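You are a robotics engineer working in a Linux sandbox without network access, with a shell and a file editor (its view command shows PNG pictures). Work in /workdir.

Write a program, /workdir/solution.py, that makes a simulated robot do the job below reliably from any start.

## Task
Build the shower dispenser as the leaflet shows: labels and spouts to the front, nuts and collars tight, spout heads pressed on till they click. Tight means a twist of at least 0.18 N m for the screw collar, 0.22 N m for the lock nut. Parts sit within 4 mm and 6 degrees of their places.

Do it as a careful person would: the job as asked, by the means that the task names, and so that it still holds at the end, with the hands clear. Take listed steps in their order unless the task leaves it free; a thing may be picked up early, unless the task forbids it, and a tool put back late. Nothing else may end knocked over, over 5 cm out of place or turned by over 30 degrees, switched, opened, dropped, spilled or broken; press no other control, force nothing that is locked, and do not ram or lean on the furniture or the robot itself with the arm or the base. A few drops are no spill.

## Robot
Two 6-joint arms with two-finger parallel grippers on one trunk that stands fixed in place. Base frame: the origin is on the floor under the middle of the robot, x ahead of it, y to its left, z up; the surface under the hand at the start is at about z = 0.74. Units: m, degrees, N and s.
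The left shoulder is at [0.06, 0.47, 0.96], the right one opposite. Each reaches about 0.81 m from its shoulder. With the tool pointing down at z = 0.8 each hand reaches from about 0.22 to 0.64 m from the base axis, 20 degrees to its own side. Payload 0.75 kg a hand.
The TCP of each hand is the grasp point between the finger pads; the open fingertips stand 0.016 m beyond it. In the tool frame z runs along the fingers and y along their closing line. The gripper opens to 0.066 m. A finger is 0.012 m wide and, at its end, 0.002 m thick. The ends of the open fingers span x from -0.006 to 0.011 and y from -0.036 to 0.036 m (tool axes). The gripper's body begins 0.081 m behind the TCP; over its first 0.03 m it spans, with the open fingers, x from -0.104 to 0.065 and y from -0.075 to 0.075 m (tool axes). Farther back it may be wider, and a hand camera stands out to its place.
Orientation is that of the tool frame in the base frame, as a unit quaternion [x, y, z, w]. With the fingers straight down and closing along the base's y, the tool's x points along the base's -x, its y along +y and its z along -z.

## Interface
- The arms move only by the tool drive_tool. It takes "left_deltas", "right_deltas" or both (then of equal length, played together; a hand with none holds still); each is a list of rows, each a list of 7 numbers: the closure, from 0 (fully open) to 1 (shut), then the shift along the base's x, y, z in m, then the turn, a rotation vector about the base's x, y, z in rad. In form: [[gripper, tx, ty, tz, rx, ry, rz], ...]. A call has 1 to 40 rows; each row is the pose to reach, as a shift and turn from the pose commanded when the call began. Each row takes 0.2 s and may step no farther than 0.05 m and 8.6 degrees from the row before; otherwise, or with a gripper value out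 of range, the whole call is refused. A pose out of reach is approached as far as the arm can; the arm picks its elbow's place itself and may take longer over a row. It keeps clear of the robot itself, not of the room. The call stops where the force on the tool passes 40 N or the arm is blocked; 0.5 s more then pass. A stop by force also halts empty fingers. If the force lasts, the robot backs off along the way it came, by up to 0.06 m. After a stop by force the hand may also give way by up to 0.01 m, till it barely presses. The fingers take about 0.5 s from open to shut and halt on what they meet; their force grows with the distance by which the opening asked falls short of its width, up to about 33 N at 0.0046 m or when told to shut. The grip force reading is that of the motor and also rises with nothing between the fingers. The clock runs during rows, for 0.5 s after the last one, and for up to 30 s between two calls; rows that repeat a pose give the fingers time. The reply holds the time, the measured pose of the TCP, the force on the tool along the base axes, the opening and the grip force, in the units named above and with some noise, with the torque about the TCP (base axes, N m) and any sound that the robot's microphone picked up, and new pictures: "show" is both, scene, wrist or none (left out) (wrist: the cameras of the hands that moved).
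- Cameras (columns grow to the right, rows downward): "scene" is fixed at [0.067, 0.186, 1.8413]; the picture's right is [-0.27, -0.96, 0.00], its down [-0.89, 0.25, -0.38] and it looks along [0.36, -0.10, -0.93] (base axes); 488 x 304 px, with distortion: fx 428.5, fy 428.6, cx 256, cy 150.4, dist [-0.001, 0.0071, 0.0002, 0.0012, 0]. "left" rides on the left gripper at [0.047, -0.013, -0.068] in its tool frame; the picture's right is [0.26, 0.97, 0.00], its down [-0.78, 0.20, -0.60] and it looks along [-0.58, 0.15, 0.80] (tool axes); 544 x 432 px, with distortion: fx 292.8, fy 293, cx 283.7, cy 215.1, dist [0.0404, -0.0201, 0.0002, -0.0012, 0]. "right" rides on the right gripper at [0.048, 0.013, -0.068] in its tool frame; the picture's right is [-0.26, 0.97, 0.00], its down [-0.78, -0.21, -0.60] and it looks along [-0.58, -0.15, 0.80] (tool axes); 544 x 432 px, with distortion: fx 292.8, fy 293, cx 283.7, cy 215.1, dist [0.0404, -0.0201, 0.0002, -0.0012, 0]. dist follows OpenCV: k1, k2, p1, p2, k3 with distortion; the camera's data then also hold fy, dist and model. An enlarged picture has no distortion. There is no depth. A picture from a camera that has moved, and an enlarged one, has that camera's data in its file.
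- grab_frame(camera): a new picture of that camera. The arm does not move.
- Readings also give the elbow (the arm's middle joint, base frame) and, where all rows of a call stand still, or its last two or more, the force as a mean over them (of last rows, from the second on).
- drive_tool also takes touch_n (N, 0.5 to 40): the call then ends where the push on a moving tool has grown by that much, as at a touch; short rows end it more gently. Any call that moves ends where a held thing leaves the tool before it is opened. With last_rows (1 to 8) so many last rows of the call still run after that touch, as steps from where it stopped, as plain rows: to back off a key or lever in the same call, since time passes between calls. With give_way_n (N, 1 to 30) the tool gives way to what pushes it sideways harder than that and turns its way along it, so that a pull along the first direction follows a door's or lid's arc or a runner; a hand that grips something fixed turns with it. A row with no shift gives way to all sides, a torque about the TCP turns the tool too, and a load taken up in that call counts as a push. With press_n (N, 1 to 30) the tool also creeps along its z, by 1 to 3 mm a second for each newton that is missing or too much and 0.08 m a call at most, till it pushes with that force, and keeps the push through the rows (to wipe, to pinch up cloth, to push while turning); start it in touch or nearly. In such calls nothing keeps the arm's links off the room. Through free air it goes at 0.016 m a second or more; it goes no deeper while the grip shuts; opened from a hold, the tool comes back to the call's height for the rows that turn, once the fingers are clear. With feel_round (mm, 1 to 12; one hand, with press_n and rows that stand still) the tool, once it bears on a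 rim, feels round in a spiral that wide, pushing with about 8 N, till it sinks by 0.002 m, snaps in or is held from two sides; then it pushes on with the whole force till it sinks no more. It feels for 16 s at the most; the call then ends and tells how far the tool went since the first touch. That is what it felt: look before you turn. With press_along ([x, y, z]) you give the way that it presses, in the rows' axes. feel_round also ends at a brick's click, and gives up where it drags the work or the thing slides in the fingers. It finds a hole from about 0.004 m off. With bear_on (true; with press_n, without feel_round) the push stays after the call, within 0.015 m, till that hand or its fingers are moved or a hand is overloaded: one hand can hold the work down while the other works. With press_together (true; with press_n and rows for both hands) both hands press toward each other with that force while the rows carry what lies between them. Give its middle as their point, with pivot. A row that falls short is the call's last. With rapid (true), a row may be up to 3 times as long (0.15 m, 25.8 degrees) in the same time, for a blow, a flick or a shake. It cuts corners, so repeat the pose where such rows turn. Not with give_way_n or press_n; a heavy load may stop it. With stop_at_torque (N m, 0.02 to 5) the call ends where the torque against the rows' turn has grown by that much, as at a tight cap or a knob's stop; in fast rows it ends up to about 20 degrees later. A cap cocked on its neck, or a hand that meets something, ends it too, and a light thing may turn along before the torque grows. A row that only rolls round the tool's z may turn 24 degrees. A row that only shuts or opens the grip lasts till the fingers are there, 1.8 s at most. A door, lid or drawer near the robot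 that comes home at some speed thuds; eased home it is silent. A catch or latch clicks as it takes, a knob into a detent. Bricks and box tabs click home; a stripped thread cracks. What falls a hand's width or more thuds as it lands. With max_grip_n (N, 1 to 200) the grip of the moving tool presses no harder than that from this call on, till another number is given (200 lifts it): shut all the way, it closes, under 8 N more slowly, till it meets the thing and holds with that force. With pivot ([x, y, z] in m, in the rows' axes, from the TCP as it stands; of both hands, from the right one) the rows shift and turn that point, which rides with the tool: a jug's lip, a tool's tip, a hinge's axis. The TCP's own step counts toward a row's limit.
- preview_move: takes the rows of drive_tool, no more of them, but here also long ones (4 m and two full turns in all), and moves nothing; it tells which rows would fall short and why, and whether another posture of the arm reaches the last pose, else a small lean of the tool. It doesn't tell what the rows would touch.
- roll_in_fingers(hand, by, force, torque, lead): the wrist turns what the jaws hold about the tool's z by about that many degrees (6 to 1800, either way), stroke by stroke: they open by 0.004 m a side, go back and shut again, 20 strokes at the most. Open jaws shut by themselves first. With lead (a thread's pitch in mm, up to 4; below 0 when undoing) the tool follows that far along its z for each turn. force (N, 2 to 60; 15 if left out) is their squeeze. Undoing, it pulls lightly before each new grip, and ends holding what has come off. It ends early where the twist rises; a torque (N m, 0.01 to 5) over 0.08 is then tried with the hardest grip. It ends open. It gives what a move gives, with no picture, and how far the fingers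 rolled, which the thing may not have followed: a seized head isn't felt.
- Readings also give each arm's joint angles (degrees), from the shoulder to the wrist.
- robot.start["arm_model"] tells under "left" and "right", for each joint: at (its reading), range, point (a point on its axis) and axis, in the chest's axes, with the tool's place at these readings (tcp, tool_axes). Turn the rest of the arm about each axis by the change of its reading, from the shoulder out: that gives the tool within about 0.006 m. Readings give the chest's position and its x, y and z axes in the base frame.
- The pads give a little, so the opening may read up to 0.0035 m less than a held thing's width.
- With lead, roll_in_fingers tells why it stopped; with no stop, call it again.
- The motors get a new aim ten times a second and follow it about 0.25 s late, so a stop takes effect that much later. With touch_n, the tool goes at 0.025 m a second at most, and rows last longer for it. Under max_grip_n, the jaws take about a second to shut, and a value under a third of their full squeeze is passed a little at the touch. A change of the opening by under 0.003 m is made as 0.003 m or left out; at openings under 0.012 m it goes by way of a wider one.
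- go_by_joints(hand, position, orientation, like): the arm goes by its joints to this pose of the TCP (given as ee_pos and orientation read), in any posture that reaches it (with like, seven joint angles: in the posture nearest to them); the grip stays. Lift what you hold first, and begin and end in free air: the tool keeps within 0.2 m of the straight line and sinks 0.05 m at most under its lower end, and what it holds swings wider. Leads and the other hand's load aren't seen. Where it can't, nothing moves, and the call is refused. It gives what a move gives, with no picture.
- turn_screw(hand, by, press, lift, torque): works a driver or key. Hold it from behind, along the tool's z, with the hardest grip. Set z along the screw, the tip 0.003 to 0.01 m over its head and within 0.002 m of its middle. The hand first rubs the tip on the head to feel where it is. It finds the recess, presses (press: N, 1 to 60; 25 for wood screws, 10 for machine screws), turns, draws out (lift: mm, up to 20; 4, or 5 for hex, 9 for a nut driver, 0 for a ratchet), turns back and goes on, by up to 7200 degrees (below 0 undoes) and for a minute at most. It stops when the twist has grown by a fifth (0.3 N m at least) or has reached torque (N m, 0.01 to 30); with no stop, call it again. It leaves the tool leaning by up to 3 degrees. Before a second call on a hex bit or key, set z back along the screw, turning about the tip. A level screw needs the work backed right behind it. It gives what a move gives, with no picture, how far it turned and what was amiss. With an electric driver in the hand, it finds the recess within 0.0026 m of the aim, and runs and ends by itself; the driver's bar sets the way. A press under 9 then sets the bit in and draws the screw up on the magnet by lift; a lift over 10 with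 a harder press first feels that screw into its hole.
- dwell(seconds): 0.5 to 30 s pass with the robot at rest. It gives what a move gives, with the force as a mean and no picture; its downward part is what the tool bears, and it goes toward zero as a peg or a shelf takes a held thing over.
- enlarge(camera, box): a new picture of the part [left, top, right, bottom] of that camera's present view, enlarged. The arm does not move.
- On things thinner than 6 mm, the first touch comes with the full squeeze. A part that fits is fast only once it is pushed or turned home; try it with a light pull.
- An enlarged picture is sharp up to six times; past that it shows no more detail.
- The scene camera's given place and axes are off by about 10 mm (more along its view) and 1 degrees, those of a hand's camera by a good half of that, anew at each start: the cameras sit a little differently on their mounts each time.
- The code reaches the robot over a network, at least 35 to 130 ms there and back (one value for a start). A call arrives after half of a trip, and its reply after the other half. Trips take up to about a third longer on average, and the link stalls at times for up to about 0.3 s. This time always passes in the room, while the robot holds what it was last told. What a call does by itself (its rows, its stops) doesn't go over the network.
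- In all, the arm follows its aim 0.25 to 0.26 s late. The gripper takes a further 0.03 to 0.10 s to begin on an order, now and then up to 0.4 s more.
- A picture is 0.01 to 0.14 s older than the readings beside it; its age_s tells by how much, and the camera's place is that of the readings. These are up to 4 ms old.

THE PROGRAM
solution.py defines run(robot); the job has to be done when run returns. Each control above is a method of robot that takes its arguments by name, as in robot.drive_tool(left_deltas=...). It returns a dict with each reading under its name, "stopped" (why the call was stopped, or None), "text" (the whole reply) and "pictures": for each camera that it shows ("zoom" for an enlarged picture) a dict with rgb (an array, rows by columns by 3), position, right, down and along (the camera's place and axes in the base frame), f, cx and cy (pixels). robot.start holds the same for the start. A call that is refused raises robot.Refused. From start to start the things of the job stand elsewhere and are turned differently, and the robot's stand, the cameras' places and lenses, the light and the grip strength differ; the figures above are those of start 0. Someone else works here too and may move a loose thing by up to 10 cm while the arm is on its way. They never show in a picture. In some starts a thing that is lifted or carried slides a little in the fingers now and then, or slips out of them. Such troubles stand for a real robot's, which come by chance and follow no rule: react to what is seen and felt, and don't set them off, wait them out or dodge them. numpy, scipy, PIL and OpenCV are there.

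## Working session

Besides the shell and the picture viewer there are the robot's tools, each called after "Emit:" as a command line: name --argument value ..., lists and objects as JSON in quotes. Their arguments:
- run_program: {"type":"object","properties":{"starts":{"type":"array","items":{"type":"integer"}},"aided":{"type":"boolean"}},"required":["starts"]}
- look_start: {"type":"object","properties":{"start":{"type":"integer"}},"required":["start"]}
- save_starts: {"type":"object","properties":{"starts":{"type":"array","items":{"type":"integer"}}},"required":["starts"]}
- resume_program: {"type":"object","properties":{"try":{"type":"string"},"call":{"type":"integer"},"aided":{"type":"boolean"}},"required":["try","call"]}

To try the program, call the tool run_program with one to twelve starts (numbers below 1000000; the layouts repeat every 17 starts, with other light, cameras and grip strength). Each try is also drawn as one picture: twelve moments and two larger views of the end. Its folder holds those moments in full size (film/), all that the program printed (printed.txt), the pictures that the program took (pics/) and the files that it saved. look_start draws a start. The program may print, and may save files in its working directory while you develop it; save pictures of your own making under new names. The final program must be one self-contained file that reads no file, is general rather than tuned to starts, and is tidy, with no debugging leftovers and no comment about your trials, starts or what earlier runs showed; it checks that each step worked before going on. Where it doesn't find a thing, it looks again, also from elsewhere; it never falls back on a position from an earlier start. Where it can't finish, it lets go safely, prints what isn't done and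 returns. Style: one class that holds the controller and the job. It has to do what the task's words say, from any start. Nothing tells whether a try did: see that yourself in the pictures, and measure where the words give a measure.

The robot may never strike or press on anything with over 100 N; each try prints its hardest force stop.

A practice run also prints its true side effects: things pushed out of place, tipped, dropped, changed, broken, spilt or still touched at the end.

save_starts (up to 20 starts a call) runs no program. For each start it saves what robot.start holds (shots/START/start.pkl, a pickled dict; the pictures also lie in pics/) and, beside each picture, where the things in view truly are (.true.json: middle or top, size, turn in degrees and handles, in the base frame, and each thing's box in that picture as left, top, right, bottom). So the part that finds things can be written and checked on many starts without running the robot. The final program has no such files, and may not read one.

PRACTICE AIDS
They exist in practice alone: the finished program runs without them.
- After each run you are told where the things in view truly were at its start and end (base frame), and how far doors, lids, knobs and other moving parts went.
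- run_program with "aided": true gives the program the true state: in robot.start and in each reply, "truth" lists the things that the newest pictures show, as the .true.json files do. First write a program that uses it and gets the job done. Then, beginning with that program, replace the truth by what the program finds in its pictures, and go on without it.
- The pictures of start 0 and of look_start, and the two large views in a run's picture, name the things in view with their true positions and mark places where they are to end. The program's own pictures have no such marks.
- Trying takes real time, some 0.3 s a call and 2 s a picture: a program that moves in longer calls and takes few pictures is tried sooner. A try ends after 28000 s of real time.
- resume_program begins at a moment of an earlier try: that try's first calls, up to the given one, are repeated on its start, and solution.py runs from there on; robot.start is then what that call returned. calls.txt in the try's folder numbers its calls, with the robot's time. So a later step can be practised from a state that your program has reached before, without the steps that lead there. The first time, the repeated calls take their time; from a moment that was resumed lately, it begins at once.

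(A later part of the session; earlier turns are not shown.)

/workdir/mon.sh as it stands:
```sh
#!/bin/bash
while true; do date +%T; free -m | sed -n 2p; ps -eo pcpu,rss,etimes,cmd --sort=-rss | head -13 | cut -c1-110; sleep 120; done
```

```bash
cd /workdir && cat src/k_screw.py src/l_stock.py src/m_job.py; cat devjob.py; cat lib.py; cat an.py ins.py lg.sh
```

```text
    # ------------------------------------------------------------ screwing

    def stroke_options(self, part, place):
        """For each hand and lean, the best arc to turn a part through at this place: cost, start, opening, span."""
        way, options = part.sort.grips[0], {}
        opening = gape(way, NARROW_SLACK)
        near = [one for one in self.things if one is not part] + [thing(part.name, part.shape, place.pose)]
        azimuths = range(360, -180, -15)
        for hand, lean in itertools.product(HANDS, LEANS):
            rolls, costs = [], []
            for azimuth in azimuths[:24]:
                pose = place.pose @ grasp_pose(way, azimuth, lean)
                joints = self.joints_for(hand, pose)
                cost = (strain(joints) + strain(self.joints_for(hand, shifted(pose, (place.depth + HOVER) * UP)))) / 2
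                if cost < np.inf:
                    cost += crowding(arm_balls(hand, self.true_joints(hand, joints), opening), near) / 2
                costs.append(cost)
                rolls.append(0 if joints is None else joints[5])
            for first, steps in itertools.product(range(24), range(3, 11)):
                arc = np.arange(first, first + steps + 1) % 24
                cost = np.take(costs, arc).mean() + (lean / 45) ** 2 + 16 / steps
                smooth = abs(np.diff(np.take(rolls, arc))).max() < 60 * DEG
                if smooth and cost < options.get((hand, 0, lean, 0), (np.inf,))[0]:
                    options[hand, 0, lean, 0] = (cost, azimuths[first], opening, 15 * steps)
        return options

    def twist(self, hand, pose, grasp, start, end, **options):
        """Turn the hand about a part's axis, in degrees; gives the wrist's torque against tightening."""
        path = [self.joints[hand]]
        for azimuth in np.linspace(start, end, 2 + int(abs(end - start) / 6.5))[1:]:
            path.append(self.joints_for(hand, pose @ frame(axes=turn_z(azimuth * DEG)) @ grasp, path[-1]))
            if path[-1] is None:
                raise RuntimeError("out of the %s arm's reach" % hand)
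        reply = self.drive({hand: path[1:] + path[-1:]}, free=self.closures[hand] < 1, **options)
        axis = self.tool(hand)[:3, 2]
        return np.dot(reply[hand + "_moment"], axis) / axis[2]

    def screw_on(self, leg):
        """Start a held part on its thread, then turn it down stroke by stroke till the wrist feels it tight."""
        part, hand, way, place, start = leg.part, leg.hand, leg.way, leg.place, leg.end_azimuth
        grasp, thread = grasp_pose(way, 0, leg.lean), part.sort.thread
        azimuth, height = start, (part.pose - place.pose)[2, 3]
        if self.loads[hand]:
            held = frame(axes=turn_z(-leg.azimuth * DEG)) @ inverse(self.loads[hand].hold)
            azimuth, height = start - leg.span, place.rise
            self.twist(hand, shifted(place.pose, (place.rise - 3 * MM) * UP), held, start, azimuth)
            self.loads[hand] = None
        idle, best, seated, turned = [], 0.0, False, 0.0
        while turned < 1.6 * thread.turns + 2:
            turned += max(start - azimuth, 20) / 360
            part.pose = pose = shifted(place.pose, max(0.0, height - place.rise * turned / thread.turns) * UP)
            self.set_fingers({hand: gape(way, NARROW_SLACK)}, max_grip_n=200)
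            self.twist(hand, pose, grasp, azimuth, start)
            self.steady(hand, pose @ grasp_pose(way, start, leg.lean), way.pads, (0.8 if seated else 2) * MM, 3)
            self.set_fingers({hand: 0}, max_grip_n=200 if seated else 16)
            if self.opening(hand) < way.width - 6 * MM:
                raise RuntimeError("the fingers missed the %s" % part.name)
            if seated:
                twists = [0.0]
                for azimuth in range(start - 4, start - min(leg.span, 60) - 1, -4):
                    twists.append(self.twist(hand, pose, grasp, azimuth + 4, azimuth) - np.median(idle or [0.2]))
                    if twists[-1] > thread.aim and twists[-2] > thread.enough or self.opening(hand) < way.width - 6 * MM:
                        break
                print("   tight", np.round(twists, 2))
                held_twist = np.minimum(twists[1:], twists[:-1]).max()
                if held_twist > thread.enough and (max(twists) > thread.aim or best > thread.enough):
                    return
                best, seated = held_twist, max(twists) > 0.12
            else:
                torque = self.twist(hand, pose, grasp, start, start - leg.span, stop_at_torque=0.12)
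                azimuth = yaw_of(inverse(pose) @ self.tool(hand) @ inverse(grasp)) / DEG
                azimuth = start - leg.span / 2 + wrap(azimuth - start + leg.span / 2, 360)
                seated = bool(self.reply["stopped"])
                idle += [] if seated else [torque]
                print("   run", round(start - azimuth), round(torque, 2), self.opening(hand), seated)
        raise RuntimeError("the %s does not come tight" % part.name)
    # ------------------------------------------------------------ taking stock

    def survey(self):
        """Pictures of the table's two ends from above; they also tell each camera's colour cast."""
        views = []
        for x, y, lean in ((0.25, 0.5, -12), (0.39, 0.55, 0), (0.52, 0.52, 0), (0.59, 0.4, 18), (0.48, 0.26, 0),
                           (0.36, 0.28, 0), (0.25, 0.26, -15)):
            poses = {hand: frame((x, SIDE[hand] * y, 1.08), tool_axes(0, lean * DEG)) for hand in HANDS}
            self.swing({hand: self.joints_for(hand, pose) for hand, pose in poses.items()})
            views += [self.look(hand) for hand in HANDS]
        grid = level_grid(self.base[:2, 3] - (0.03, 0), (0.22, 0.6), 0.01)
        for hand in HANDS:
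            maps = [from_above(view, grid, TABLE) for view in views if view.hand == hand]
            self.whites[hand] = np.median(np.concatenate([picture[seen] for picture, seen in maps]), 0)
        return views

    def candidates(self, part, views, grid, stances):
        """The likeliest poses of a part, each fitted to the pictures that show it best."""
        others, fits = [one for one in self.things if one is not part], []
        along = 2 * MM + 0.05 * part.shape.high[1]
        spread = [2 * MM, along, 0.7 * MM, 0.1 * DEG, 0.1 * DEG, 1 * MM / part.shape.high[1] if part.sort.period > 60 else 1e-4]
        for stance in stances:
            for score, part.pose in likely_poses(views, others, grid, part.sort, stance, 3):
                fit = self.fit_thing(best_views(views, others, part, 4), part, spread, part.pose @ inverse(stance))
                fit.worth = score * fit.share * (fit.share > 0.36)
                fits.append(fit)
        return sorted(fits, key=lambda fit: -fit.worth)

    def find(self, part, views, grid, stances):
        """Find a part on a piece of the table; in doubt, look at the likely places and at those least seen."""
        for attempt in range(9):
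            fits = self.candidates(part, views, grid, stances)
            if fits[0].worth > 0.13 - 0.01 * attempt:
                part.pose = fits[0].pose
                return
            if attempt % 2:
                cover = cv2.blur(fuse_level(views, [], grid, TABLE + 0.02)[2], (25, 25))
                cover = cover + self.random.uniform(0, 0.02, cover.shape) + (grid[..., 0] < 0.2)
                spot = np.r_[grid.reshape(-1, 2)[cover.argmin()], TABLE]
            else:
                spot = apply(fits[attempt // 2 % len(fits)].pose, part.shape.high * UP)
            try:
                views.append(self.peer(spot, side=None if attempt else UP))
            except RuntimeError as trouble:
                print(trouble)
        raise RuntimeError("the %s was not found" % part.name)

    def read_label(self, flask, views):
        """Take the face of a flask that most likely bears the label as its front; says whether that is sure."""
        flask.faces = flask.faces + sum(label_signs(view, self.things, flask) for view in views)
        face = flask.faces.argmax()
        flask.pose, flask.faces = flask.pose @ frame(axes=turn_z(face * np.pi / 2)), np.roll(flask.faces, -face)
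        return flask.faces[0] - flask.faces[1:].max() > 0.2

    def take_stock(self, views):
        """Find the leaflet, every part and the racks that some of them stand in."""
        views = [self.locate_view(view) for view in views + self.survey()]
        table = level_grid((0.51, 0), (0.34, 0.7), CELL)
        behind = level_grid(self.base[:2, 3] + (0.2, 0), (0.16, 0.4), CELL)
        for sort in [LEAFLET] + FLASKS + [PUMP] * 3 + [YOKE, PAN, GRID] + SIGNS + [HEAD] * 3 + [NUT] * 2 + [COLLAR] * 3:
            part = thing(sort.name, sort.shape, None, sort)
            beside = [level_grid(one.pose[:2, 3], (0.15, 0.15), CELL) for one in self.things if one.depth == sort.depth > 0]
            self.find(part, views, behind if sort is LEAFLET else beside[0] if beside else table, [sort.stance])
            part.depth = sort.depth
            self.things.append(part)
        for shape, sorts in ((SIGN_RACK, SIGNS), (PUMP_RACK, [PUMP]), (YOKE_RESTS, [YOKE])):
            places = np.array([part.pose[:2, 3] for part in self.parts(*sorts)])
            along = np.linalg.svd(places - places.mean(0))[2][0] if len(places) > 1 else self.parts(*sorts)[0].pose[:2, 1]
            self.things.append(thing("rack", shape, flat(*places.mean(0), np.arctan2(-along[0], along[1]))))
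        self.unknown = []
        for flask in self.parts(*FLASKS):
            if not self.read_label(flask, views):
                self.read_label(flask, [self.peer(apply(flask.pose, 0.06 * UP), side=-flask.pose[:3, 0])])

    def parts(self, *sorts):
        return [one for sort in sorts for one in self.things if one.sort is sort]
    # ------------------------------------------------------------ the job

    def seat(self, x, y, z, depth, rise=0.0):
        """A place on the base, given in millimetres."""
        return berth(self.base @ frame(np.array([x, y, z]) * MM), depth * MM, rise * MM)

    def leaflet_steps(self):
        """The leaflet's steps in their order; each lists sorts of part with their seats."""
        return [[(PAN, self.seat(-80.1, 0, 6, 6))],
                [(GRID, self.seat(-80.1, 0, 10, 14))],
                [(sort, self.seat(-42, y, 22, 14)) for sort, y in zip(SIGNS, POCKETS)][::-1],
                [(sort, self.seat(0, y, 6, 30)) for sort, y in zip(FLASKS, POCKETS)][::-1],
                [(YOKE, self.seat(0, 0, 112.3, 25))],
                [(NUT, self.seat(0, y, 116.3, 9.5, 4.5)) for y in POSTS],
                [(PUMP, self.seat(0, y, 18.4, 119)) for y in POCKETS],
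                [(COLLAR, self.seat(0, y, 124, 46.3, 6.2)) for y in POCKETS],
                [(HEAD, self.seat(0, y, 160.3, 10.5, 4.7)) for y in POCKETS]]

    def sits(self, part, seat):
        """Whether a part was last seen well within the tolerances of its seat."""
        miss = gap(seat.pose, part.pose)
        return (norm(miss[:3]) < 3.5 * MM and norm(miss[3:5]) < 4 * DEG
                and (part.sort.period < 90 or abs(wrap(miss[5], part.sort.period * DEG)) < 4 * DEG))

    def tenants(self, seat):
        """The parts that stand in a seat without being done."""
        return [one for one in self.things if one.sort and not one.home and norm((one.pose - seat.pose)[:3, 3]) < 0.015]

    def clearing_leg(self):
        """A leg that brings out a small part which the dispenser would wall in as it grows."""
        ghost, legs = thing("the dispenser to be", ASSEMBLY, self.base), []

        def room(place):
            return distances(ASSEMBLY, apply(inverse(self.base), place.pose[None, :3, 3]))[0]

        for part in self.parts(NUT, COLLAR, HEAD):
            if room(part) < 0.15 and not self.parts(YOKE)[0].home:
                self.unknown = [ghost]
                walled_in = all(option[0] > 5 for option in self.grasp_options(part, part, WIDE_SLACK).values())
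                self.unknown = []
                if walled_in:
                    rests = [rest for rest in self.table_rests(part) if room(rest) > 0.15]
                    rests.sort(key=lambda rest: norm((rest.pose - part.pose)[:2, 3]))
                    legs += [self.plan_leg(part, rest, []) for rest in rests[:12:2]]
        return cheapest(legs)

    def next_leg(self, step, last):
        """The next leg for the first open seat of a step that a grasp is found for; the last part moved comes first."""
        leg = self.clearing_leg()
        for sort, seat in step:
            if leg.cost < np.inf or seat.filled:
                continue
            rests = [rest for _, rest in step if not (rest is seat or rest.filled or self.tenants(rest))]
            parts = [part for part in self.tenants(seat) or self.things if part.sort is sort and not part.home]
            for chosen in ([part for part in parts if part is last], parts):
                if leg.cost == np.inf:
                    leg = cheapest([self.plan_leg(part, seat, rests if sort.depth else None) for part in chosen])
        if leg.cost == np.inf:
            raise RuntimeError("no grasp is found")
        return leg

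    def do_step(self, step):
        """Fill a step's seats, and start over with a part where something does not work out."""
        part = None
        for _ in range(8 + 6 * len(step)):
            leg = self.next_leg(step, part)
            part = leg.part
            seated = leg.final and any(seat is leg.place for _, seat in step)
            try:
                self.carry(leg)
                if seated and part.name.endswith("flask") and part.faces[0] < 0.3:
                    self.read_label(part, [self.peer(apply(part.pose, 0.06 * UP), side=-part.pose[:3, 0])])
                part.home = leg.place.filled = seated and self.sits(part, leg.place)
            except RuntimeError as trouble:
                print("Starting over: %s." % trouble)
                part.failures.append((leg.hand, leg.lean))
                self.recover(leg)
            if all(seat.filled for _, seat in step):
                return
        raise RuntimeError("the %s could not be fitted" % part.name)

    def put_back(self, hand):
        """Return the load to where it came from."""
        load = self.loads[hand]
        self.glide(hand, shifted(self.tool(hand), HOVER * UP), 8 * MM)
        self.travel(hand, self.tool_for(hand, load.origin.pose, load.origin.depth + HOVER))
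        self.insert(hand, load.origin.pose, load.origin.depth)
        self.let_go(hand, load.way)

    def recover(self, leg):
        """Free the hand and find the part anew."""
        part, hand = leg.part, leg.hand
        if self.holds(hand):
            self.put_back(hand)
        else:
            self.let_go(hand, leg.way)
        last = part.pose
        self.things = [one for one in self.things if one is not part]
        self.unknown = [thing("anything near", NEAR_LOAD, flat(*last[:2, 3]))]
        spot = np.r_[last[:2, 3], TABLE]
        views = [self.peer(spot + shift, side=UP) for shift in ((-0.07, 0, 0), (0.07, 0, 0))]
< truncated lines 254-301 >
...(SIGN,SIGN_RACK),(PUMP,PUMP_RACK),(YOKE,YOKE_RESTS)):
        Q=[p.pose for p in j.things if p.sort is k]; c=np.mean([q[:2,3] for q in Q],0); j.things.append(thing(k.name+' rack',S,flat(*c,yaw_of(Q[0]))))
def parts(j,k): return [p for p in j.things if p.sort is k]
def legstr(l): return f'{l.hand[0]} g{round(l.way.width*1e3)} lean{l.lean} az{l.azimuth}>{l.end_azimuth} c{l.cost:.1f}'
class Count:
    def __init__(s,r,n=0): s.r=r; s.n=n; s.rec=[(n,'start',{},{a:b for a,b in r.start.items() if a not in('pictures','arm_model')})]; s.start=r.start; s.Refused=r.Refused
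    def __getattr__(s,k):
        f=getattr(s.r,k)
        def g(**kw):
            s.n+=1; r=f(**kw)
            s.rec.append((s.n,k,kw,{a:b for a,b in r.items() if a!='pictures'})); return r
        return g
class Lab(Dev):
    def __init__(s,robot,resume=None):
        if resume is None: super().__init__(Count(robot)); s.npic=0; return
        sys.stdout=open('log.txt','w',buffering=1); s.__dict__.update(pickle.load(open(resume,'rb'))); s.views=[]; s.t0=time.time(); s.robot=Count(robot,s.ncall)
        K={k.name:k for k in list(KIND.values())+SIGNS+FLASKS+[LEAFLET]}
        for t in s.things:
            if t.sort is not None: t.sort=K[t.sort.name]; t.shape=t.sort.shape
    def mark(s,name):
        s.ncall=s.robot.n; d={k:v for k,v in s.__dict__.items() if k not in('robot','views','moves')}; d['reply']={k:v for k,v in s.reply.items() if k!='pictures'}
        pickle.dump(d,open(f'{name}_{s.ncall}.ck','wb')); print('== MARK',name,s.ncall,'real',round(time.time()-s.t0),'cpu',round(time.process_time()),'sim',round(s.reply['t']))
    quiet=False
    def candidates(s,*a):
        s.quiet=True; F=super().candidates(*a); s.quiet=False; P=F[0].pose
        print(' cand',a[0].name,[f'{f.worth:.2f}/{f.share:.2f}' for f in F],f3(P[:3,3],1e3),round(yaw_of(P)/DEG),round(tilt_of(P)/DEG)); return F
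    def fit_thing(s,views,one,spread,about=None,guesses=60):
        f=super().fit_thing(views,one,spread,about,guesses)
        if s.quiet: return f
        s.npic+=1; v=views[0]
        print(f'  fit#{s.npic} {one.name} {"rest" if about is None else "held"} share {f.share:.2f} n{f.count}',six(f.values))
        px=pixels_of(v,apply(f.pose,visible_edges(one.shape,f.pose,v.camera[:3,3])[0])); im=draw(v,px[shows(v,px)],1,.6)[::-1,::-1].copy()
        cv2.putText(im,f'{s.npic} {one.name} {f.share:.2f}',(5,20),0,.6,(255,255,0),2); cv2.imwrite(f'fit{s.npic:03d}.jpg',im[...,::-1]); v.meta.setdefault('fits',[]).append((s.npic,one.name,one.pose,f.pose,about,spread)); return f
    def carry(s,l):
        p=l.part; s.mark('c%02d'%s.ncarry); s.ncarry+=1
        print('CARRY',p.name,legstr(l),'span',l.span if p.sort.thread else '','to',f3(gap(s.base,l.place.pose)[:3],1e3)); super().carry(l); print(' RESULT',p.name,six(gap(l.place.pose,p.pose)))
    ncarry=0
    def feel_round(s,h):
        super().feel_round(h); print('   FEEL',s.robot.n,[l for l in s.reply['text'].splitlines() if 'touch' in l or 'stopped' in l or 'felt' in l])
    def read_label(s,f,V):
        r=super().read_label(f,V); print(' label',f.name,f3(f.faces),r); return r
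    def go_on(s,last=99):
        K={k.name:k for k in list(KIND.values())+SIGNS+FLASKS+[LEAFLET]}
        s.steps=[[(K[k.name],seat) for k,seat in st] for st in s.steps]
        for st in s.steps[:last]:
            if not all(seat.filled for _,seat in st): s.do_step(st)
    def glide(s,hand,pose,step=.015,**o):
        r=super().glide(hand,pose,step,**o); L=s.loads[hand]; p=L.hold[:3,3] if L else np.array([.003,0,.009]); T=s.tool(hand)
        print(f'   {s.robot.n} glide{"" if o.get("free",True) else "*"} z{(apply(pose,p)[2]-TABLE)*1e3:.1f} miss',f3(apply(T,p)-apply(pose,p),1e3),'rot',f3(rotvec(T@inverse(pose))/DEG),'push %.1f'%s.push(hand),r['stopped'] or ''); return r
    def drive(s,paths,free=True,lead=0.,**o):
        b={h:(s.joints[h].copy(),s.aims[h].copy(),s.aims_along(h,paths[h],lead)[-1]) for h in paths}; r=super().drive(paths,free,lead,**o)
        for h in paths: s.moves.append(dict(n=s.robot.n,hand=h,q0=b[h][0],aim0=b[h][1],aim=b[h][2],path=np.array(paths[h]),q=s.joints[h].copy(),after=s.aims[h].copy(),free=free,stopped=r['stopped'],F=r[h+'_ft_force'],M=r[h+'_moment'],load=s.loads[h] and s.loads[h].part.name))
        return r
    moves=[]
    def set_fingers(s,o,**k):
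        r=super().set_fingers(o,**k); print('   fingers',{h:(round(w*1e3),r[h+'_gripper_width'],r[h+'_grasp_force']) for h,w in o.items()}); return r
    def note(s,r):
        t=r.get('text','')
        if r.get('heard'): print('   HEARD',r['heard'])
        if r.get('stopped') and 'torque' not in r['stopped']: print('   STOPPED',r['stopped'])
        return super().note(r)
    def relink(s):
        for L in s.loads.values():
            if L: assert any(L.part is t for t in s.things)
    def at(s,x,y,z,d): return berth(s.base@frame(np.array([x,y,z])*MM),d*MM)
    def do(s,p,goal,rests=None):
        for k in range(3):
            try:
                l=s.plan_leg(p,goal,rests); print(p.name,legstr(l)); print(' result',six(s.carry(p,l)))
                if l.place is goal: break
            except RuntimeError as e:
                print(' SETBACK',e)
                for h in HANDS:
                    if s.loads[h]: s.let_go(h); k=9
                if k==9: break
        s.mark(p.name.replace(' ','_'))
def fits(run,ids,out='v/a.png',cols=4,scale=.7):
    d=_g.glob(f'/workdir/runs/{run:03d}_*')[0] if isinstance(run,int) else run
    sheet([cv2.imread(f'{d}/fit{i:03d}.jpg')[...,::-1] for i in ids],out,cols,scale)
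def observe(j,h,P,want,d=.3,n=3000):
    """dev: put the idle camera at about this direction of view"""
    o=HANDS[1-HANDS.index(h)]; B=arm_balls(o,j.true_joints(o,j.joints[o]),.066); rng=np.random.default_rng(0); best=None
    for t in range(n):
        az=np.arctan2(want[1],want[0])+rng.normal()*.4
        M=j.viewpoint(h,P,tool_axes(az+rng.normal()*.3,rng.uniform(0,70)*DEG,az),d*rng.uniform(.9,1.3)); q=j.joints_for(h,M)
        if q is None or q[2]<30*DEG: continue
        c=norm(unit(P-(M@j.mount(h))[:3,3])-unit(np.array(want,float)))
        if best is not None and c>best[0] or j.room(h,q)<.02: continue
        A=arm_balls(h,j.true_joints(h,q),.066)
        if (np.linalg.norm(A[:,None,:3]-B[None,:,:3],axis=2)-A[:,None,3]-B[None,:,3]).min()>.07: best=(c,q)
    j.travel(h,best[1])
def peek(j,h,P,k=6):
    v=j.zoom_at(h,P,k); j.npic+=1; cv2.imwrite(f'fit{j.npic:03d}.jpg',cv2.putText(gam(v.rgb)[::-1,::-1,::-1].copy(),f'{j.npic} c{j.robot.n}',(5,20),0,.6,(0,255,255),2)); print('  peek',j.npic)
def plot(series,out='v/a.png',W=1300,H=170):
    """series: list of (name, [arrays])"""
    ims=[]
    for name,ys in series:
        im=np.full((H,W,3),255,np.uint8); lo=min(np.min(y) for y in ys); hi=max(np.max(y) for y in ys)+1e-9
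        st=10**np.floor(np.log10((hi-lo)/2)); st*=5 if (hi-lo)/st>12 else 2 if (hi-lo)/st>7 else 1
        Y=lambda v:H-8-(np.asarray(v)-lo)/(hi-lo)*(H-16)
        for g in np.arange(np.ceil(lo/st)*st,hi,st): cv2.line(im,(45,int(Y(g))),(W,int(Y(g))),(210,210,210)); cv2.putText(im,'%g'%round(g,4),(0,int(Y(g))+4),0,.4,(0,0,0))
        for y,c in zip(ys,((255,0,0),(0,0,255),(0,150,0),(0,150,200))):
            P=np.c_[50+np.arange(len(y))*(W-60)/max(1,len(y)-1),Y(y)].astype(np.int32); cv2.polylines(im,[P],False,c,1,cv2.LINE_AA)
            for q in P: cv2.circle(im,tuple(q),2,c,-1)
        cv2.putText(im,name,(W-200,14),0,.5,(0,0,0)); ims.append(im)
    cv2.imwrite(out,np.vstack(ims))
def scatter(panels,out='v/a.png',W=440,H=330,cols=3):
    ims=[]
    for name,sets in panels:
        im=np.full((H,W,3),255,np.uint8); A=np.concatenate([np.c_[x,y] for x,y in sets if len(x)]); lo=np.percentile(A,.3,0); hi=np.percentile(A,99.7,0)+1e-9
        P=lambda x,y:(int(40+(x-lo[0])/(hi[0]-lo[0])*(W-50)),int(H-20-(y-lo[1])/(hi[1]-lo[1])*(H-30)))
        for a in (0,1):
            st=10**np.floor(np.log10((hi[a]-lo[a])/2)); st*=5 if (hi[a]-lo[a])/st>14 else 2 if (hi[a]-lo[a])/st>7 else 1
            for g in np.arange(np.ceil(lo[a]/st)*st,hi[a],st):
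                p,q=(P(g,lo[1]),P(g,hi[1])) if a==0 else (P(lo[0],g),P(hi[0],g)); cv2.line(im,p,q,(220,220,220)); cv2.putText(im,'%g'%round(g,4),(p[0]-8,H-5) if a==0 else (0,p[1]+4),0,.38,(0,0,0))
        for (x,y),c in zip(sets,((255,0,0),(0,0,255),(0,150,0),(0,150,200),(200,0,200),(0,0,0))):
            for u,v in zip(x,y): cv2.circle(im,P(u,v),1,c,-1)
        cv2.putText(im,name,(50,14),0,.5,(0,0,0)); ims.append(im)
    while len(ims)%cols: ims.append(ims[0]*0)
    cv2.imwrite(out,np.vstack([np.hstack(ims[i:i+cols]) for i in range(0,len(ims),cols)]))
import glob as _g,pickle,json,os,sys,time
_src="\n\n".join(open(_f).read() for _f in sorted(_g.glob("/workdir/src/*.py"))); import linecache as _lc; _lc.cache["SRC"]=(len(_src),None,_src.splitlines(True),"SRC"); exec(compile(_src,"SRC","exec"))
sys.path.insert(0,'/workdir')
from scipy.optimize import least_squares
from ld import gam,sheet
np.set_printoptions(linewidth=200,suppress=True)
def draw(v,pts,scale=1.5,g=0.6,col=(255,0,0),im=None):
    if im is None: im=cv2.resize(gam(v.rgb,g),None,fx=scale,fy=scale,interpolation=cv2.INTER_CUBIC)
    for u in pts:
        if abs(u).max()<5000: cv2.circle(im,tuple(np.round(((u+.5)*scale-.5)*16).astype(int)),14,col,-1,cv2.LINE_AA,4)
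    return im
def truth(s):
    T={}
    for f in _g.glob(f'/workdir/shots/{s%17}/pics/*.true.json'):
        for t in json.load(open(f))['things']: T[(t['name'],tuple(t['centre']))]=t
    return list(T.values())
def pack(v):
    d=dict(vars(v)); d['rgb']=cv2.imencode('.png',v.rgb)[1]; d['blurred']={}; d['free']=None; return d
def unpack(d):
    v=SimpleNamespace(**d); v.rgb=cv2.imdecode(d['rgb'],1); v.free=np.ones(v.rgb.shape[:2],np.uint8); v.blurred={}; return v
def f3(a,k=1): return np.round(np.asarray(a)*k,2)
def six(g): return np.round(np.asarray(g)*np.r_[[1e3]*3,[1/DEG]*3],2)
def freefit(views,build,place,G,gsig,n_pose,psig,iters=6,reach0=6,groups=None,spacing=4,ps=None,wid0=2.5,others=None):
    """joint fit of named geometry G (build(ns)->pieces) and per-group pose values; place(v,p)->model in camera"""
    global steps_along
    keep_steps=steps_along
    steps_along=lambda l,sp:(np.arange(max(2,round(round(l+.137,-1)/sp)))+.5)/max(2,round(round(l+.137,-1)/sp))
    groups=groups or list(range(len(views))); ng=max(groups)+1
    g0=np.array(list(G.values()),float); g=g0.copy(); ps=np.zeros((ng,n_pose)) if ps is None else ps.copy(); k=len(g)
    gs=np.array([gsig.get(n,gsig['*']) for n in G]); mk=lambda g:sample_shape(build(SimpleNamespace(**dict(zip(G,g)))),spacing)
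    for it in range(iters):
        wid=max(0.7,wid0*0.7**it)
        H=np.zeros((k+ng*n_pose,)*2); b=np.zeros(len(H)); S=mk(g); Sd=[mk(g+1e-3*e) for e in np.eye(k)]; sh=[]
        for v,gi in zip(views,groups):
            M=place(v,ps[gi]); eye=inverse(M)[:3,3]
            pts,ways=shape_edges(S,eye); px=project(v,apply(M,pts))
            keep=shows(v,px)&~hidden_by(S,pts,eye)
            if keep.sum()<3: sh.append(0); continue
            runs=(project(v,apply(M,pts+ways/2))-project(v,apply(M,pts-ways/2)))[keep]; n=unit(runs[:,::-1]*(1,-1)); px=px[keep]
            J=np.zeros((len(px),k+n_pose))
            for a in range(k):
                q=shape_edges(Sd[a],eye)[0]
                if len(q)==len(pts): J[:,a]=((project(v,apply(M,q[keep]))-px)*n).sum(1)/1e-3
            for a in range(n_pose):
                J[:,k+a]=((project(v,apply(place(v,ps[gi]+1e-5*np.eye(n_pose)[a]),pts[keep]))-px)*n).sum(1)/1e-5
            off,st=edge_peaks(v,px,runs,n,int(max(reach0,3*wid))); v.blurred={}
            vote=st/(1+(off/wid)**2)**2; bi=vote.argmax(1); vote=vote[np.arange(len(bi)),bi]; off=off[np.arange(len(bi)),bi]
            ix=np.r_[np.arange(k),k+gi*n_pose+np.arange(n_pose)]; w=vote/max(1,wid**2)
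            H[np.ix_(ix,ix)]+=(J.T*w)@J; b[ix]+=(w*off)@J; sh.append(vote.mean())
        pr=1/np.r_[gs,np.tile(psig,ng)]**2
        d=np.linalg.solve(H+np.diag(pr),b-pr*np.r_[g-g0,ps.ravel()])
        g+=d[:k]; ps+=d[k:].reshape(ng,n_pose)
    sd=np.sqrt(np.diag(np.linalg.inv(H+np.diag(pr))))[:k]; S=mk(g); steps_along=keep_steps
    print('share',np.round(sh,2) if len(sh)<20 else np.mean(sh)); print(', '.join(f'{n}={a:.2f}'+('?' if s>.3 else '') for n,a,s in zip(G,g,sd)))
    return dict(zip(G,g)),ps,S
exec(open('/workdir/devjob.py').read())
K={k.name:k for k in list(KIND.values())+SIGNS+FLASKS+[LEAFLET]}
_D={}
def data(run):
    if run not in _D: _D[run]=pickle.load(open(f'/workdir/runs/{run}/x.pkl','rb'))
    return _D[run]
def getview(run,m):
    v=SimpleNamespace(**m); v.rgb=cv2.imread(sorted((f for f in _g.glob(f'/workdir/runs/{run}/pics/*.png') if '/000_' not in f),key=lambda f:int(f.split('/')[-1].split('_')[0]))[[x is m for x in data(run)['views']].index(True)])[...,::-1].copy(); v.free=np.ones(v.rgb.shape[:2],np.uint8); v.blurred={}; v.run=run; v.meta={}
    mask_fingers(v,data(run)['mounts'][v.hand]); return v
def fitview(run,n):
    for m in data(run)['views']:
        for f in m.get('fits',[]):
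            if f[0]==n: v=getview(run,m); v.fit=f; return v
def tile(v,Ps,k=2,w=120,h=110,name=None,g=.6,text=None):
    S=K[name or v.fit[1]].shape; im=None
    for P,col in zip(Ps,((255,0,0),(0,255,0),(0,128,255))):
        px=pixels_of(v,apply(P,visible_edges(S,P,v.camera[:3,3])[0])); al=px; px=px[shows(v,px)]; im=draw(v,px,k,g,col,im)
    c=np.clip((px if len(px) else al).mean(0),(w,h),(544-w,432-h)).astype(int)
    return cv2.putText(im[(c[1]-h)*k:(c[1]+h)*k,(c[0]-w)*k:(c[0]+w)*k][::-1,::-1].copy(),text or f'{v.run[-3:]} {v.fit[0]}',(5,20),0,.7,(255,255,0),2)
if __name__=='__main__':
    L=[]; a=sys.argv[2:]+[None]*4
    for run,ids in eval(sys.argv[1]):
        run=_g.glob('/workdir/runs/'+run.replace('_','_start'))[0].split('/')[-1]
        for n in ids:
            v=fitview(run,n); L.append(tile(v,[v.fit[3]],int(a[2] or 2),int(a[3] or 120),int(int(a[3] or 120)*.8)))
    sheet(L,'v/a.png',int(a[0] or 4),float(a[1] or .8))
import re,glob,sys
for d in sorted(glob.glob('/workdir/runs/%s_*'%sys.argv[1])):
    L=open(d+'/log.txt').read().split('CARRY ')[1:]; print('==',d[-8:])
    for c in L:
        h=c.split('\n')[0]; out=[]; last=None; ls=c.split('\n')
        for i,l in enumerate(ls):
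            m=re.match(r'\s+\d+ glide(\*?) z(\S+) miss \[(.*?)\].*push (\S+)',l)
            if m:
                z=float(m[2]); ms=[float(x) for x in m[3].split()]
                if m[1] and float(m[4])>2.5: out.append('%.0f'%(z+ms[2]))
            if 'FEEL' in l: out.append('F'+('+' if 'sank' in l else '-'))
            if 'Starting' in l: out.append('X')
            if 'RESULT' in l: out.append(re.sub(r'\s+',' ',l[l.index('['):]))
        if 'F' in ''.join(out) or 'X' in out or len(sys.argv)>2: print(' ',re.sub(r' span.*to.*','',h),' '.join(out))
#!/bin/bash
grep -v -E "^   ([0-9]+ glide|fingers)" runs/$1/log.txt | sed -e 's/  */ /g' | cut -c1-${2:-150}
```

```bash
cd /workdir && pkill -f mon.sh; python3 ins.py 032 all | cut -c1-170 | head -150; head -c 700 shots/1/pics/000_left.true.json
```

```text
== start100
  drip pan l g2 lean0 az270>90 c0.7 9 [ -0.75 -0.29 -1.04 0. 0. -179.84]
  drip grid l g4 lean10 az90>270 c1.2 12 [ -3.63 -1.6 0.37 0. 0. 179.98]
  drip grid l g4 lean10 az90>270 c1.2 11 [ -3.24 -1.2 0.43 0. 0. -179.91]
  body wash sign l g5 lean-25 az90>90 c2.5 25 [ 0.41 0.33 -0.73 0. 0. -0.06]
  conditioner sign l g5 lean-12 az90>90 c1.4 [ 0.06 -0.84 -1.1 0. 0. -0.08]
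  shampoo sign l g5 lean-12 az90>90 c1.8 22 [-1.15 -0.04 -1.04 0. 0. 0.26]
  body wash flask l g26 lean30 az300>300 c2.3 [ 0.31 -0.4 -0.59 0. 0. 0.66]
  body wash flask r g26 lean20 az0>0 c1.7 7 [-0.96 0.87 0.42 0. 0. 1.03]
  conditioner flask l g26 lean40 az15>15 c3.0 34 F- 6 [-0.99 0.3 -0.51 0. 0. -0.47]
  shampoo flask l g26 lean10 az15>15 c1.5 [-1.05 0.75 -0.46 0. 0. -0.56]
  locking yoke l g48 lean20 az270>270 c1.6 137 F- 133 F+ 112 [-0.66 0.34 0.29 0. 0. -0.08]
  lock nut r g27 lean-12 az15>210 c8.3 -0 [ 0.58 1.07 -0.67 0. 0. -165. ]
  lock nut l g27 lean0 az315>105 c2.7 125 F+ X
  lock nut l g27 lean10 az60>345 c2.7 X
  lock nut l g27 lean-12 az60>315 c2.8 X
  lock nut l g27 lean20 az60>15 c3.0 127 F- X
  lock nut r g27 lean-12 az90>300 c8.3 [ -0.04 0.42 -1.22 0. 0. -150. ]
  lock nut l g27 lean0 az255>105 c2.7 124 F+ [ -0.76 -0.99 0.41 0. 0. -150. ]
== start101
  drip pan l g2 lean-12 az270>90 c0.9 [ -0.07 0. -1.1 0. 0. -179.96]
  drip grid l g4 lean-12 az270>90 c1.4 10 [ 0.27 -0.76 0.64 0. 0. -179.79]
  body wash sign l g5 lean-40 az270>90 c3.8 38 F- 40 F+ 26 F- X 18 F- 12 F- 10 F-
== start102
  drip pan l g2 lean0 az270>90 c0.6 10 F- [ 4.85 -0.15 1.57 0. 0. 179.89]
  drip pan l g2 lean0 az270>90 c0.7 10 F+ [ 2.22 -0. 2. 0. 0. 179.9 ]
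  drip grid l g4 lean0 az270>90 c2.2 15 F- 15 F- 11 [ -2.67 -0.75 0.3 0. 0. -179.9 ]
  body wash sign l g5 lean-12 az90>90 c1.7 24 [ 0.41 -1.7 -0.12 0. 0. 0.02]
  conditioner sign l g5 lean0 az90>90 c1.2 23 [-0.46 0.24 -0.8 0. 0. -0.11]
  shampoo sign l g5 lean0 az90>90 c1.2 29 F- 32 F- 32 F- X 12 F- 8
  shampoo sign l g5 lean10 az270>90 c1.6 [ 0.01 -0.95 -0.79 0. 0. -179.91]
  body wash flask l g26 lean20 az300>300 c1.9 [ 0.28 1.05 -0.32 0. 0. -0.34]
  conditioner flask l g26 lean10 az330>330 c1.5 [-0.09 1.48 0.21 0. 0. 1.28]
  shampoo flask l g26 lean10 az60>60 c1.5 [-0.06 -0.25 -0.09 0. 0. 0.05]
  locking yoke l g48 lean10 az270>270 c1.8 126 F- 119 F+ [-0.53 2.63 0.12 0. 0. -0.08]
  lock nut r g27 lean-12 az45>150 c10.2 -2 [ 0.44 0.21 0.01 0. 0. 105. ]
  lock nut l g27 lean30 az225>15 c4.6 [ -1.96 0.72 -0.49 0. 0. 150. ]
  lock nut r g27 lean-12 az45>45 c2.8 122 X
== start103
  drip pan l g2 lean40 az90>270 c3.2 9 [ -0.62 0.14 -0.53 0. 0. -179.81]
  drip grid l g4 lean40 az270>270 c4.0 [-3.63 -0.71 0.25 0. 0. 0.36]
  drip grid r g4 lean0 az90>90 c1.0 X
  drip grid r g4 lean10 az90>90 c1.1 X
  drip grid r g4 lean-12 az270>270 c1.2 X
  drip grid r g4 lean20 az90>90 c1.6 X
  drip grid r g4 lean-25 az270>270 c1.8 X
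  drip grid r g4 lean0 az90>90 c2.1 X
== start104
  drip pan l g2 lean10 az90>270 c0.8 X
  drip pan l g2 lean-12 az270>90 c0.8 [ -0.53 -0. -0.48 0. 0. -179.65]
== start105
  screw collar r g34 lean10 az345>60 c8.7 1 [ 0.78 -0.22 0.65 0. 0. 75. ]
  drip pan l g2 lean30 az90>270 c2.7 7 [ -1.36 0.54 2.36 0. 0. -179.96]
  drip grid l g4 lean-40 az90>90 c3.6 11 [ 1.41 -0.55 1.14 0. 0. -0.09]
  body wash sign l g41 lean-25 az180>180 c12.4 22 [ 0.65 -0.54 -0.19 0. 0. 0.12]
  body wash sign r g41 lean30 az0>0 c4.1 37 F- 23 [-0.96 -0.48 0.18 0. 0. 0.64]
  conditioner sign l g5 lean50 az270>270 c6.5 [-0.07 0.58 0.28 0. 0. 0.27]
  shampoo sign l g41 lean-25 az180>180 c3.6 36 F- 41 F- 26 F- [ 0.69 0.76 0.44 0. 0. -0.04]
  body wash flask l g26 lean40 az210>210 c9.5 0 [-2.26 0.14 0.18 0. 0. -1.32]
  body wash flask r g26 lean20 az60>60 c1.9 34 F- 5 [-0.97 -0.7 -0.74 0. 0. -2.49]
  conditioner flask r g26 lean40 az15>15 c2.9 33 F- 33 F- 33 F- X
  conditioner flask r g26 lean-40 az45>45 c9.0 1 [ 2.92 1.67 -0.74 0. 0. -0.15]
  conditioner flask r g26 lean20 az45>45 c1.8 5 [-0.15 -0.44 -1.34 0. 0. -0.99]
  shampoo flask l g26 lean30 az300>300 c2.4 33 F- 34 F- 35 F- X -0
  shampoo flask l g26 lean0 az0>0 c8.1 -1 [ 1.19 0.2 -0.9 0. 0. 0.21]
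  shampoo flask r g26 lean30 az45>45 c2.5 [-0.18 -0.79 -0.67 0. 0. 0.09]
  locking yoke r g48 lean-25 az90>270 c1.9 113 [ 0.64 -0. 0.32 0. 0. 179.67]
  lock nut r g27 lean0 az45>30 c10.1 -1 [ -1.13 0.36 -1.86 0. 0. -15. ]
  lock nut l g27 lean30 az180>15 c4.7 121 [ -1.85 0.53 -0.23 0. 0. -165. ]
  lock nut r g27 lean10 az255>120 c2.8 121 [ -0.87 -1.24 0.42 0. 0. -135. ]
  pump insert r g14 lean40 az45>45 c2.6 21 [-1.19 -0.77 -0.46 0. 0. 0. ]
  pump insert r g14 lean30 az330>45 c1.8 [ 1.11 -1.31 -0.37 0. 0. 75. ]
  pump insert r g14 lean20 az345>30 c1.3 18 [-0.55 -0.39 -0.05 0. 0. 45. ]
  screw collar r g34 lean40 az270>75 c7.0 140 F- 137 F- X
== start106
  drip pan l g2 lean0 az270>90 c0.8 [ -0.01 -0. -0.84 0. 0. -179.69]
  drip grid l g4 lean10 az90>270 c1.4 10 [ 0.26 -0.81 0.44 0. 0. 179.98]
  body wash sign l g5 lean0 az270>270 c1.2 [ 0.1 1.08 -0.23 0. 0. 0.22]
  conditioner sign l g5 lean0 az270>270 c1.3 23 [ 0.57 -0.61 -0.22 0. 0. 0.29]
  shampoo sign l g5 lean0 az270>270 c1.2 [-0.04 0.57 -0.18 0. 0. 0.06]
  body wash flask l g26 lean10 az255>255 c1.5 [ 0.58 0.1 0.45 0. 0. -0.13]
  conditioner flask l g26 lean10 az210>210 c1.5 5 [ 0.17 0.71 -0.42 0. 0. -0.25]
  shampoo flask l g26 lean0 az240>240 c1.4 6 [ 0.55 -0.07 0.54 0. 0. 0.44]
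== start107
  drip pan l g2 lean-12 az270>90 c0.9 [ 0.5 0.2 -0.85 0. 0. -179.92]
  drip grid l g4 lean-12 az270>90 c2.0 10 [ -0.68 0.48 0.2 0. 0. -179.91]
  body wash sign l g5 lean-40 az90>90 c3.9 36 F- 36 F+ [-0.34 0.94 -0.44 0. 0. -0.12]
  conditioner sign l g5 lean20 az90>270 c2.0 [ 0.3 -0.38 0.12 0. 0. -179.91]
  shampoo sign l g5 lean10 az270>270 c1.3 35 F- 22 [-0.27 0.32 -0.57 0. 0. 0.19]
  body wash flask l g26 lean40 az285>285 c4.6 35 F- 35 F- 35 F- X -0
  body wash flask l g26 lean40 az285>285 c5.8 F- 34 F- 34 F- X -0
  body wash flask l g26 lean50 az285>285 c5.1 6 [-0.23 0.58 -0.45 0. 0. 0.78]
  conditioner flask l g26 lean-25 az105>105 c2.1 [ 0.95 -0.93 0.31 0. 0. -0.17]
  shampoo flask l g26 lean50 az30>30 c5.7 [-0.51 -0.36 -1.13 0. 0. 1.68]
  locking yoke r g48 lean-25 az270>270 c1.6 117 F+ [-0.03 -0.97 -0.53 0. 0. -0.38]
  lock nut r g27 lean0 az45>120 c8.2 1 [-0.48 -0.9 -0.45 0. 0. 75. ]
  lock nut l g27 lean0 az135>105 c2.6 121 [ 0.39 -0.63 0.25 0. 0. -30. ]
  lock nut r g27 lean10 az270>75 c2.8 [ -0.5 -1.97 -0.23 0. 0. 165. ]
  pump insert r g14 lean40 az60>45 c2.6 [ 1.41 0.13 0.29 0. 0. -15. ]
  pump insert r g14 lean30 az60>45 c1.8 [ 0.13 -1.55 -0.32 0. 0. -15. ]
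  pump insert r g14 lean20 az30>45 c1.7 [ 0.62 -1.54 -0.34 0. 0. 15. ]
  screw collar r g34 lean40 az105>90 c6.6 132 [ 0.65 -1.09 1.07 0. 0. -15. ]
  screw collar r g34 lean30 az285>105 c4.5 131 [ -0.04 -1.19 0.9 0. 0. 180. ]
  screw collar r g34 lean10 az120>120 c3.0 139 F- 138 F+ [-0.04 -1.21 0.59 0. 0. 0. ]
  spout head r g27 lean-40 az195>195 c2.7 167 [ 0.51 -0.19 1.04 0. 0. -0.63]
  spout head r g27 lean20 az30>30 c1.5 171 F- 160 [ 1.29 -1.75 -1.05 0. 0. 1. ]
  spout head r g27 lean10 az45>45 c1.9 165 [ 0.89 -0.83 -1.12 0. 0. -1.38]
{"time_s": 0.0, "things": [{"name": "shampoo flask", "centre": [0.362, 0.068, 0.805], "size": [0.048, 0.048, 0.131], "yaw": 87.0, "tilt": 0, "foot_top_z": [0.74, 0.871], "box": [275, 103, 331, 178]}, {"name": "shampoo sign", "centre": [0.443, 0.12, 0.761], "size": [0.041, 0.005, 0.034], "yaw": -90.0, "tilt": 0, "foot_top_z": [0.744, 0.778], "box": [302, 183, 331, 200]}, {"name": "pump insert", "centre": [0.562, -0.366, 0.824], "size": [0.026, 0.026, 0.152], "yaw": -85.0, "tilt": 0, "foot_top_z": [0.748, 0.9]}, {"name": "conditioner flask", "centre": [0.548, 0.096, 0.805], "size": [0.048, 0.048, 0.131], "yaw": -109.0, "tilt": 0, "foot_top_z": [0.74, 0.871], "box": [263, 218, 306, 298]}, {"nam
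```

```bash
cd /workdir && tail -12 src/m_job.py; head -40 devjob.py; cat dev_solution.py; ls runs | tail -30; sed -n '/def lower/,/def let_go/p' src_030/j_work.py
```

```text
        if norm((part.pose - last)[:3, 3]) > 0.01:
            part.depth, part.faces = 0.0, np.zeros(4)
        self.things.append(part)
        self.unknown = []

    def build(self):
        self.take_stock(self.get_ready())
        self.steps = self.leaflet_steps()
        for step in self.steps:
            self.do_step(step)
        for hand in HANDS:
            self.park(hand)
exec(open('/workdir/lib.py').read())
class Dev(DispenserJob):
    def __init__(s,robot):
        sys.stdout=open('log.txt','w',buffering=1); s.views=[]; s.t0=time.time(); s.tag=''; s.extra={}
        super().__init__(robot)
    def look(s,hand,box=None):
        v=super().look(hand,box); v.tag=s.tag; v.call=s.robot.n; v.meta={k:x for k,x in vars(v).items() if k not in('rgb','free','blurred')}; s.views.append(v.meta)
        return v
    def zoom_at(s,hand,P,k):
        p=dict(cx=283.7,cy=215.1,f=292.8); c=apply(inverse(s.tool(hand)@s.mount(hand)),P)
        u=p['cx']+p['f']*c[0]/c[2]; v=p['cy']+p['f']*c[1]/c[2]; w,h=544/k/2,432/k/2
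        u=np.clip(u,w,544-w); v=np.clip(v,h,432-h); return s.look(hand,[u-w,v-h,u+w,v+h])
    def save(s,name='x'):
        pickle.dump(dict(views=s.views,sightings=s.sightings,mounts=s.mounts,errors=s.errors,base=s.base,extra=s.extra,rec=s.robot.rec if isinstance(s.robot,Count) else None,moves=getattr(s,'moves',None)),open(name+'.pkl','wb'))
def loadx(path):
    D=pickle.load(open(_g.glob(path+'/x.pkl')[0],'rb')); D['views']=[unpack(d) for d in D['views']]; return D
def which(robot):
    p=robot.start['left_ee_pos']+robot.start['right_ee_pos'] if isinstance(robot.start['left_ee_pos'],list) else np.r_[robot.start['left_ee_pos'],robot.start['right_ee_pos']]
    P=[pickle.load(open(f'/workdir/shots/{s}/start.pkl','rb')) for s in range(17)]
    return int(np.argmin([norm(np.r_[q['left_ee_pos'],q['right_ee_pos']]-p) for q in P]))
CORN=np.array([(x,y,z) for x in (-.104,.07) for y in (-.075,.075) for z in (-.06,-.13)]+[(0,-.035,.016),(0,.035,.016)])
def offline(path):
    D=loadx(path); j=DispenserJob.__new__(DispenserJob); j.__dict__.update(D); j.drifts={h:np.zeros(6) for h in HANDS}; return j
SIGN,FLASK=SIGNS[0],FLASKS[0]
KIND={'flask':FLASK,'sign':SIGN,'pan':PAN,'grid':GRID,'yoke':YOKE,'nut':NUT,'insert':PUMP,'collar':COLLAR,'head':HEAD}
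def furnish(j,s,extra=()):
    """dev: things from the truth"""
    j.things=j.things[:2]+[thing('base',BASE,j.base),thing('leaflet',LEAFLET,j.base@frame((.19,0,0),turn_y(20*DEG)))]
    for t in truth(s):
        k=KIND[t['name'].split()[-1]]; P=flat(*t['centre'][:2],(t['yaw']+90)*DEG,{SIGN.name:.744,PUMP.name:.748,YOKE.name:.752}.get(k.name,.74))
        if k is HEAD: P=P@frame((.0165,0,0))
        p=thing(t['name'],k.shape,P,k); p.depth={SIGN.name:.01,PUMP.name:.119}.get(k.name,0.); j.things.append(p)
    for k,x,y,a in extra: j.things.append(thing(k.name,k.shape,flat(x,y,a*DEG),k))
    for k,S in ((SIGN,SIGN_RACK),(PUMP,PUMP_RACK),(YOKE,YOKE_RESTS)):
        Q=[p.pose for p in j.things if p.sort is k]; c=np.mean([q[:2,3] for q in Q],0); j.things.append(thing(k.name+' rack',S,flat(*c,yaw_of(Q[0]))))
def parts(j,k): return [p for p in j.things if p.sort is k]
def legstr(l): return f'{l.hand[0]} g{round(l.way.width*1e3)} lean{l.lean} az{l.azimuth}>{l.end_azimuth} c{l.cost:.1f}'
class Count:
    def __init__(s,r,n=0): s.r=r; s.n=n; s.rec=[(n,'start',{},{a:b for a,b in r.start.items() if a not in('pictures','arm_model')})]; s.start=r.start; s.Refused=r.Refused
    def __getattr__(s,k):
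exec(open('/workdir/devjob.py').read())
import traceback
def run(robot):
    j=Lab(robot)
    try: j.build(); print('DONE',j.robot.n,round(time.time()-j.t0))
    except Exception: print(traceback.format_exc())
    finally: j.save()
024_start0
024_start3
025_start0
026_start0
027_start0
028_start18
028_start20
028_start24
028_start26
028_start29
028_start31
028_start32
028_start33
029_start0
029_start18
029_start20
029_start26
030_start0
030_start18
030_start24
030_start33
031_start33
032_start100
032_start101
032_start102
032_start103
032_start104
032_start105
032_start106
032_start107
```

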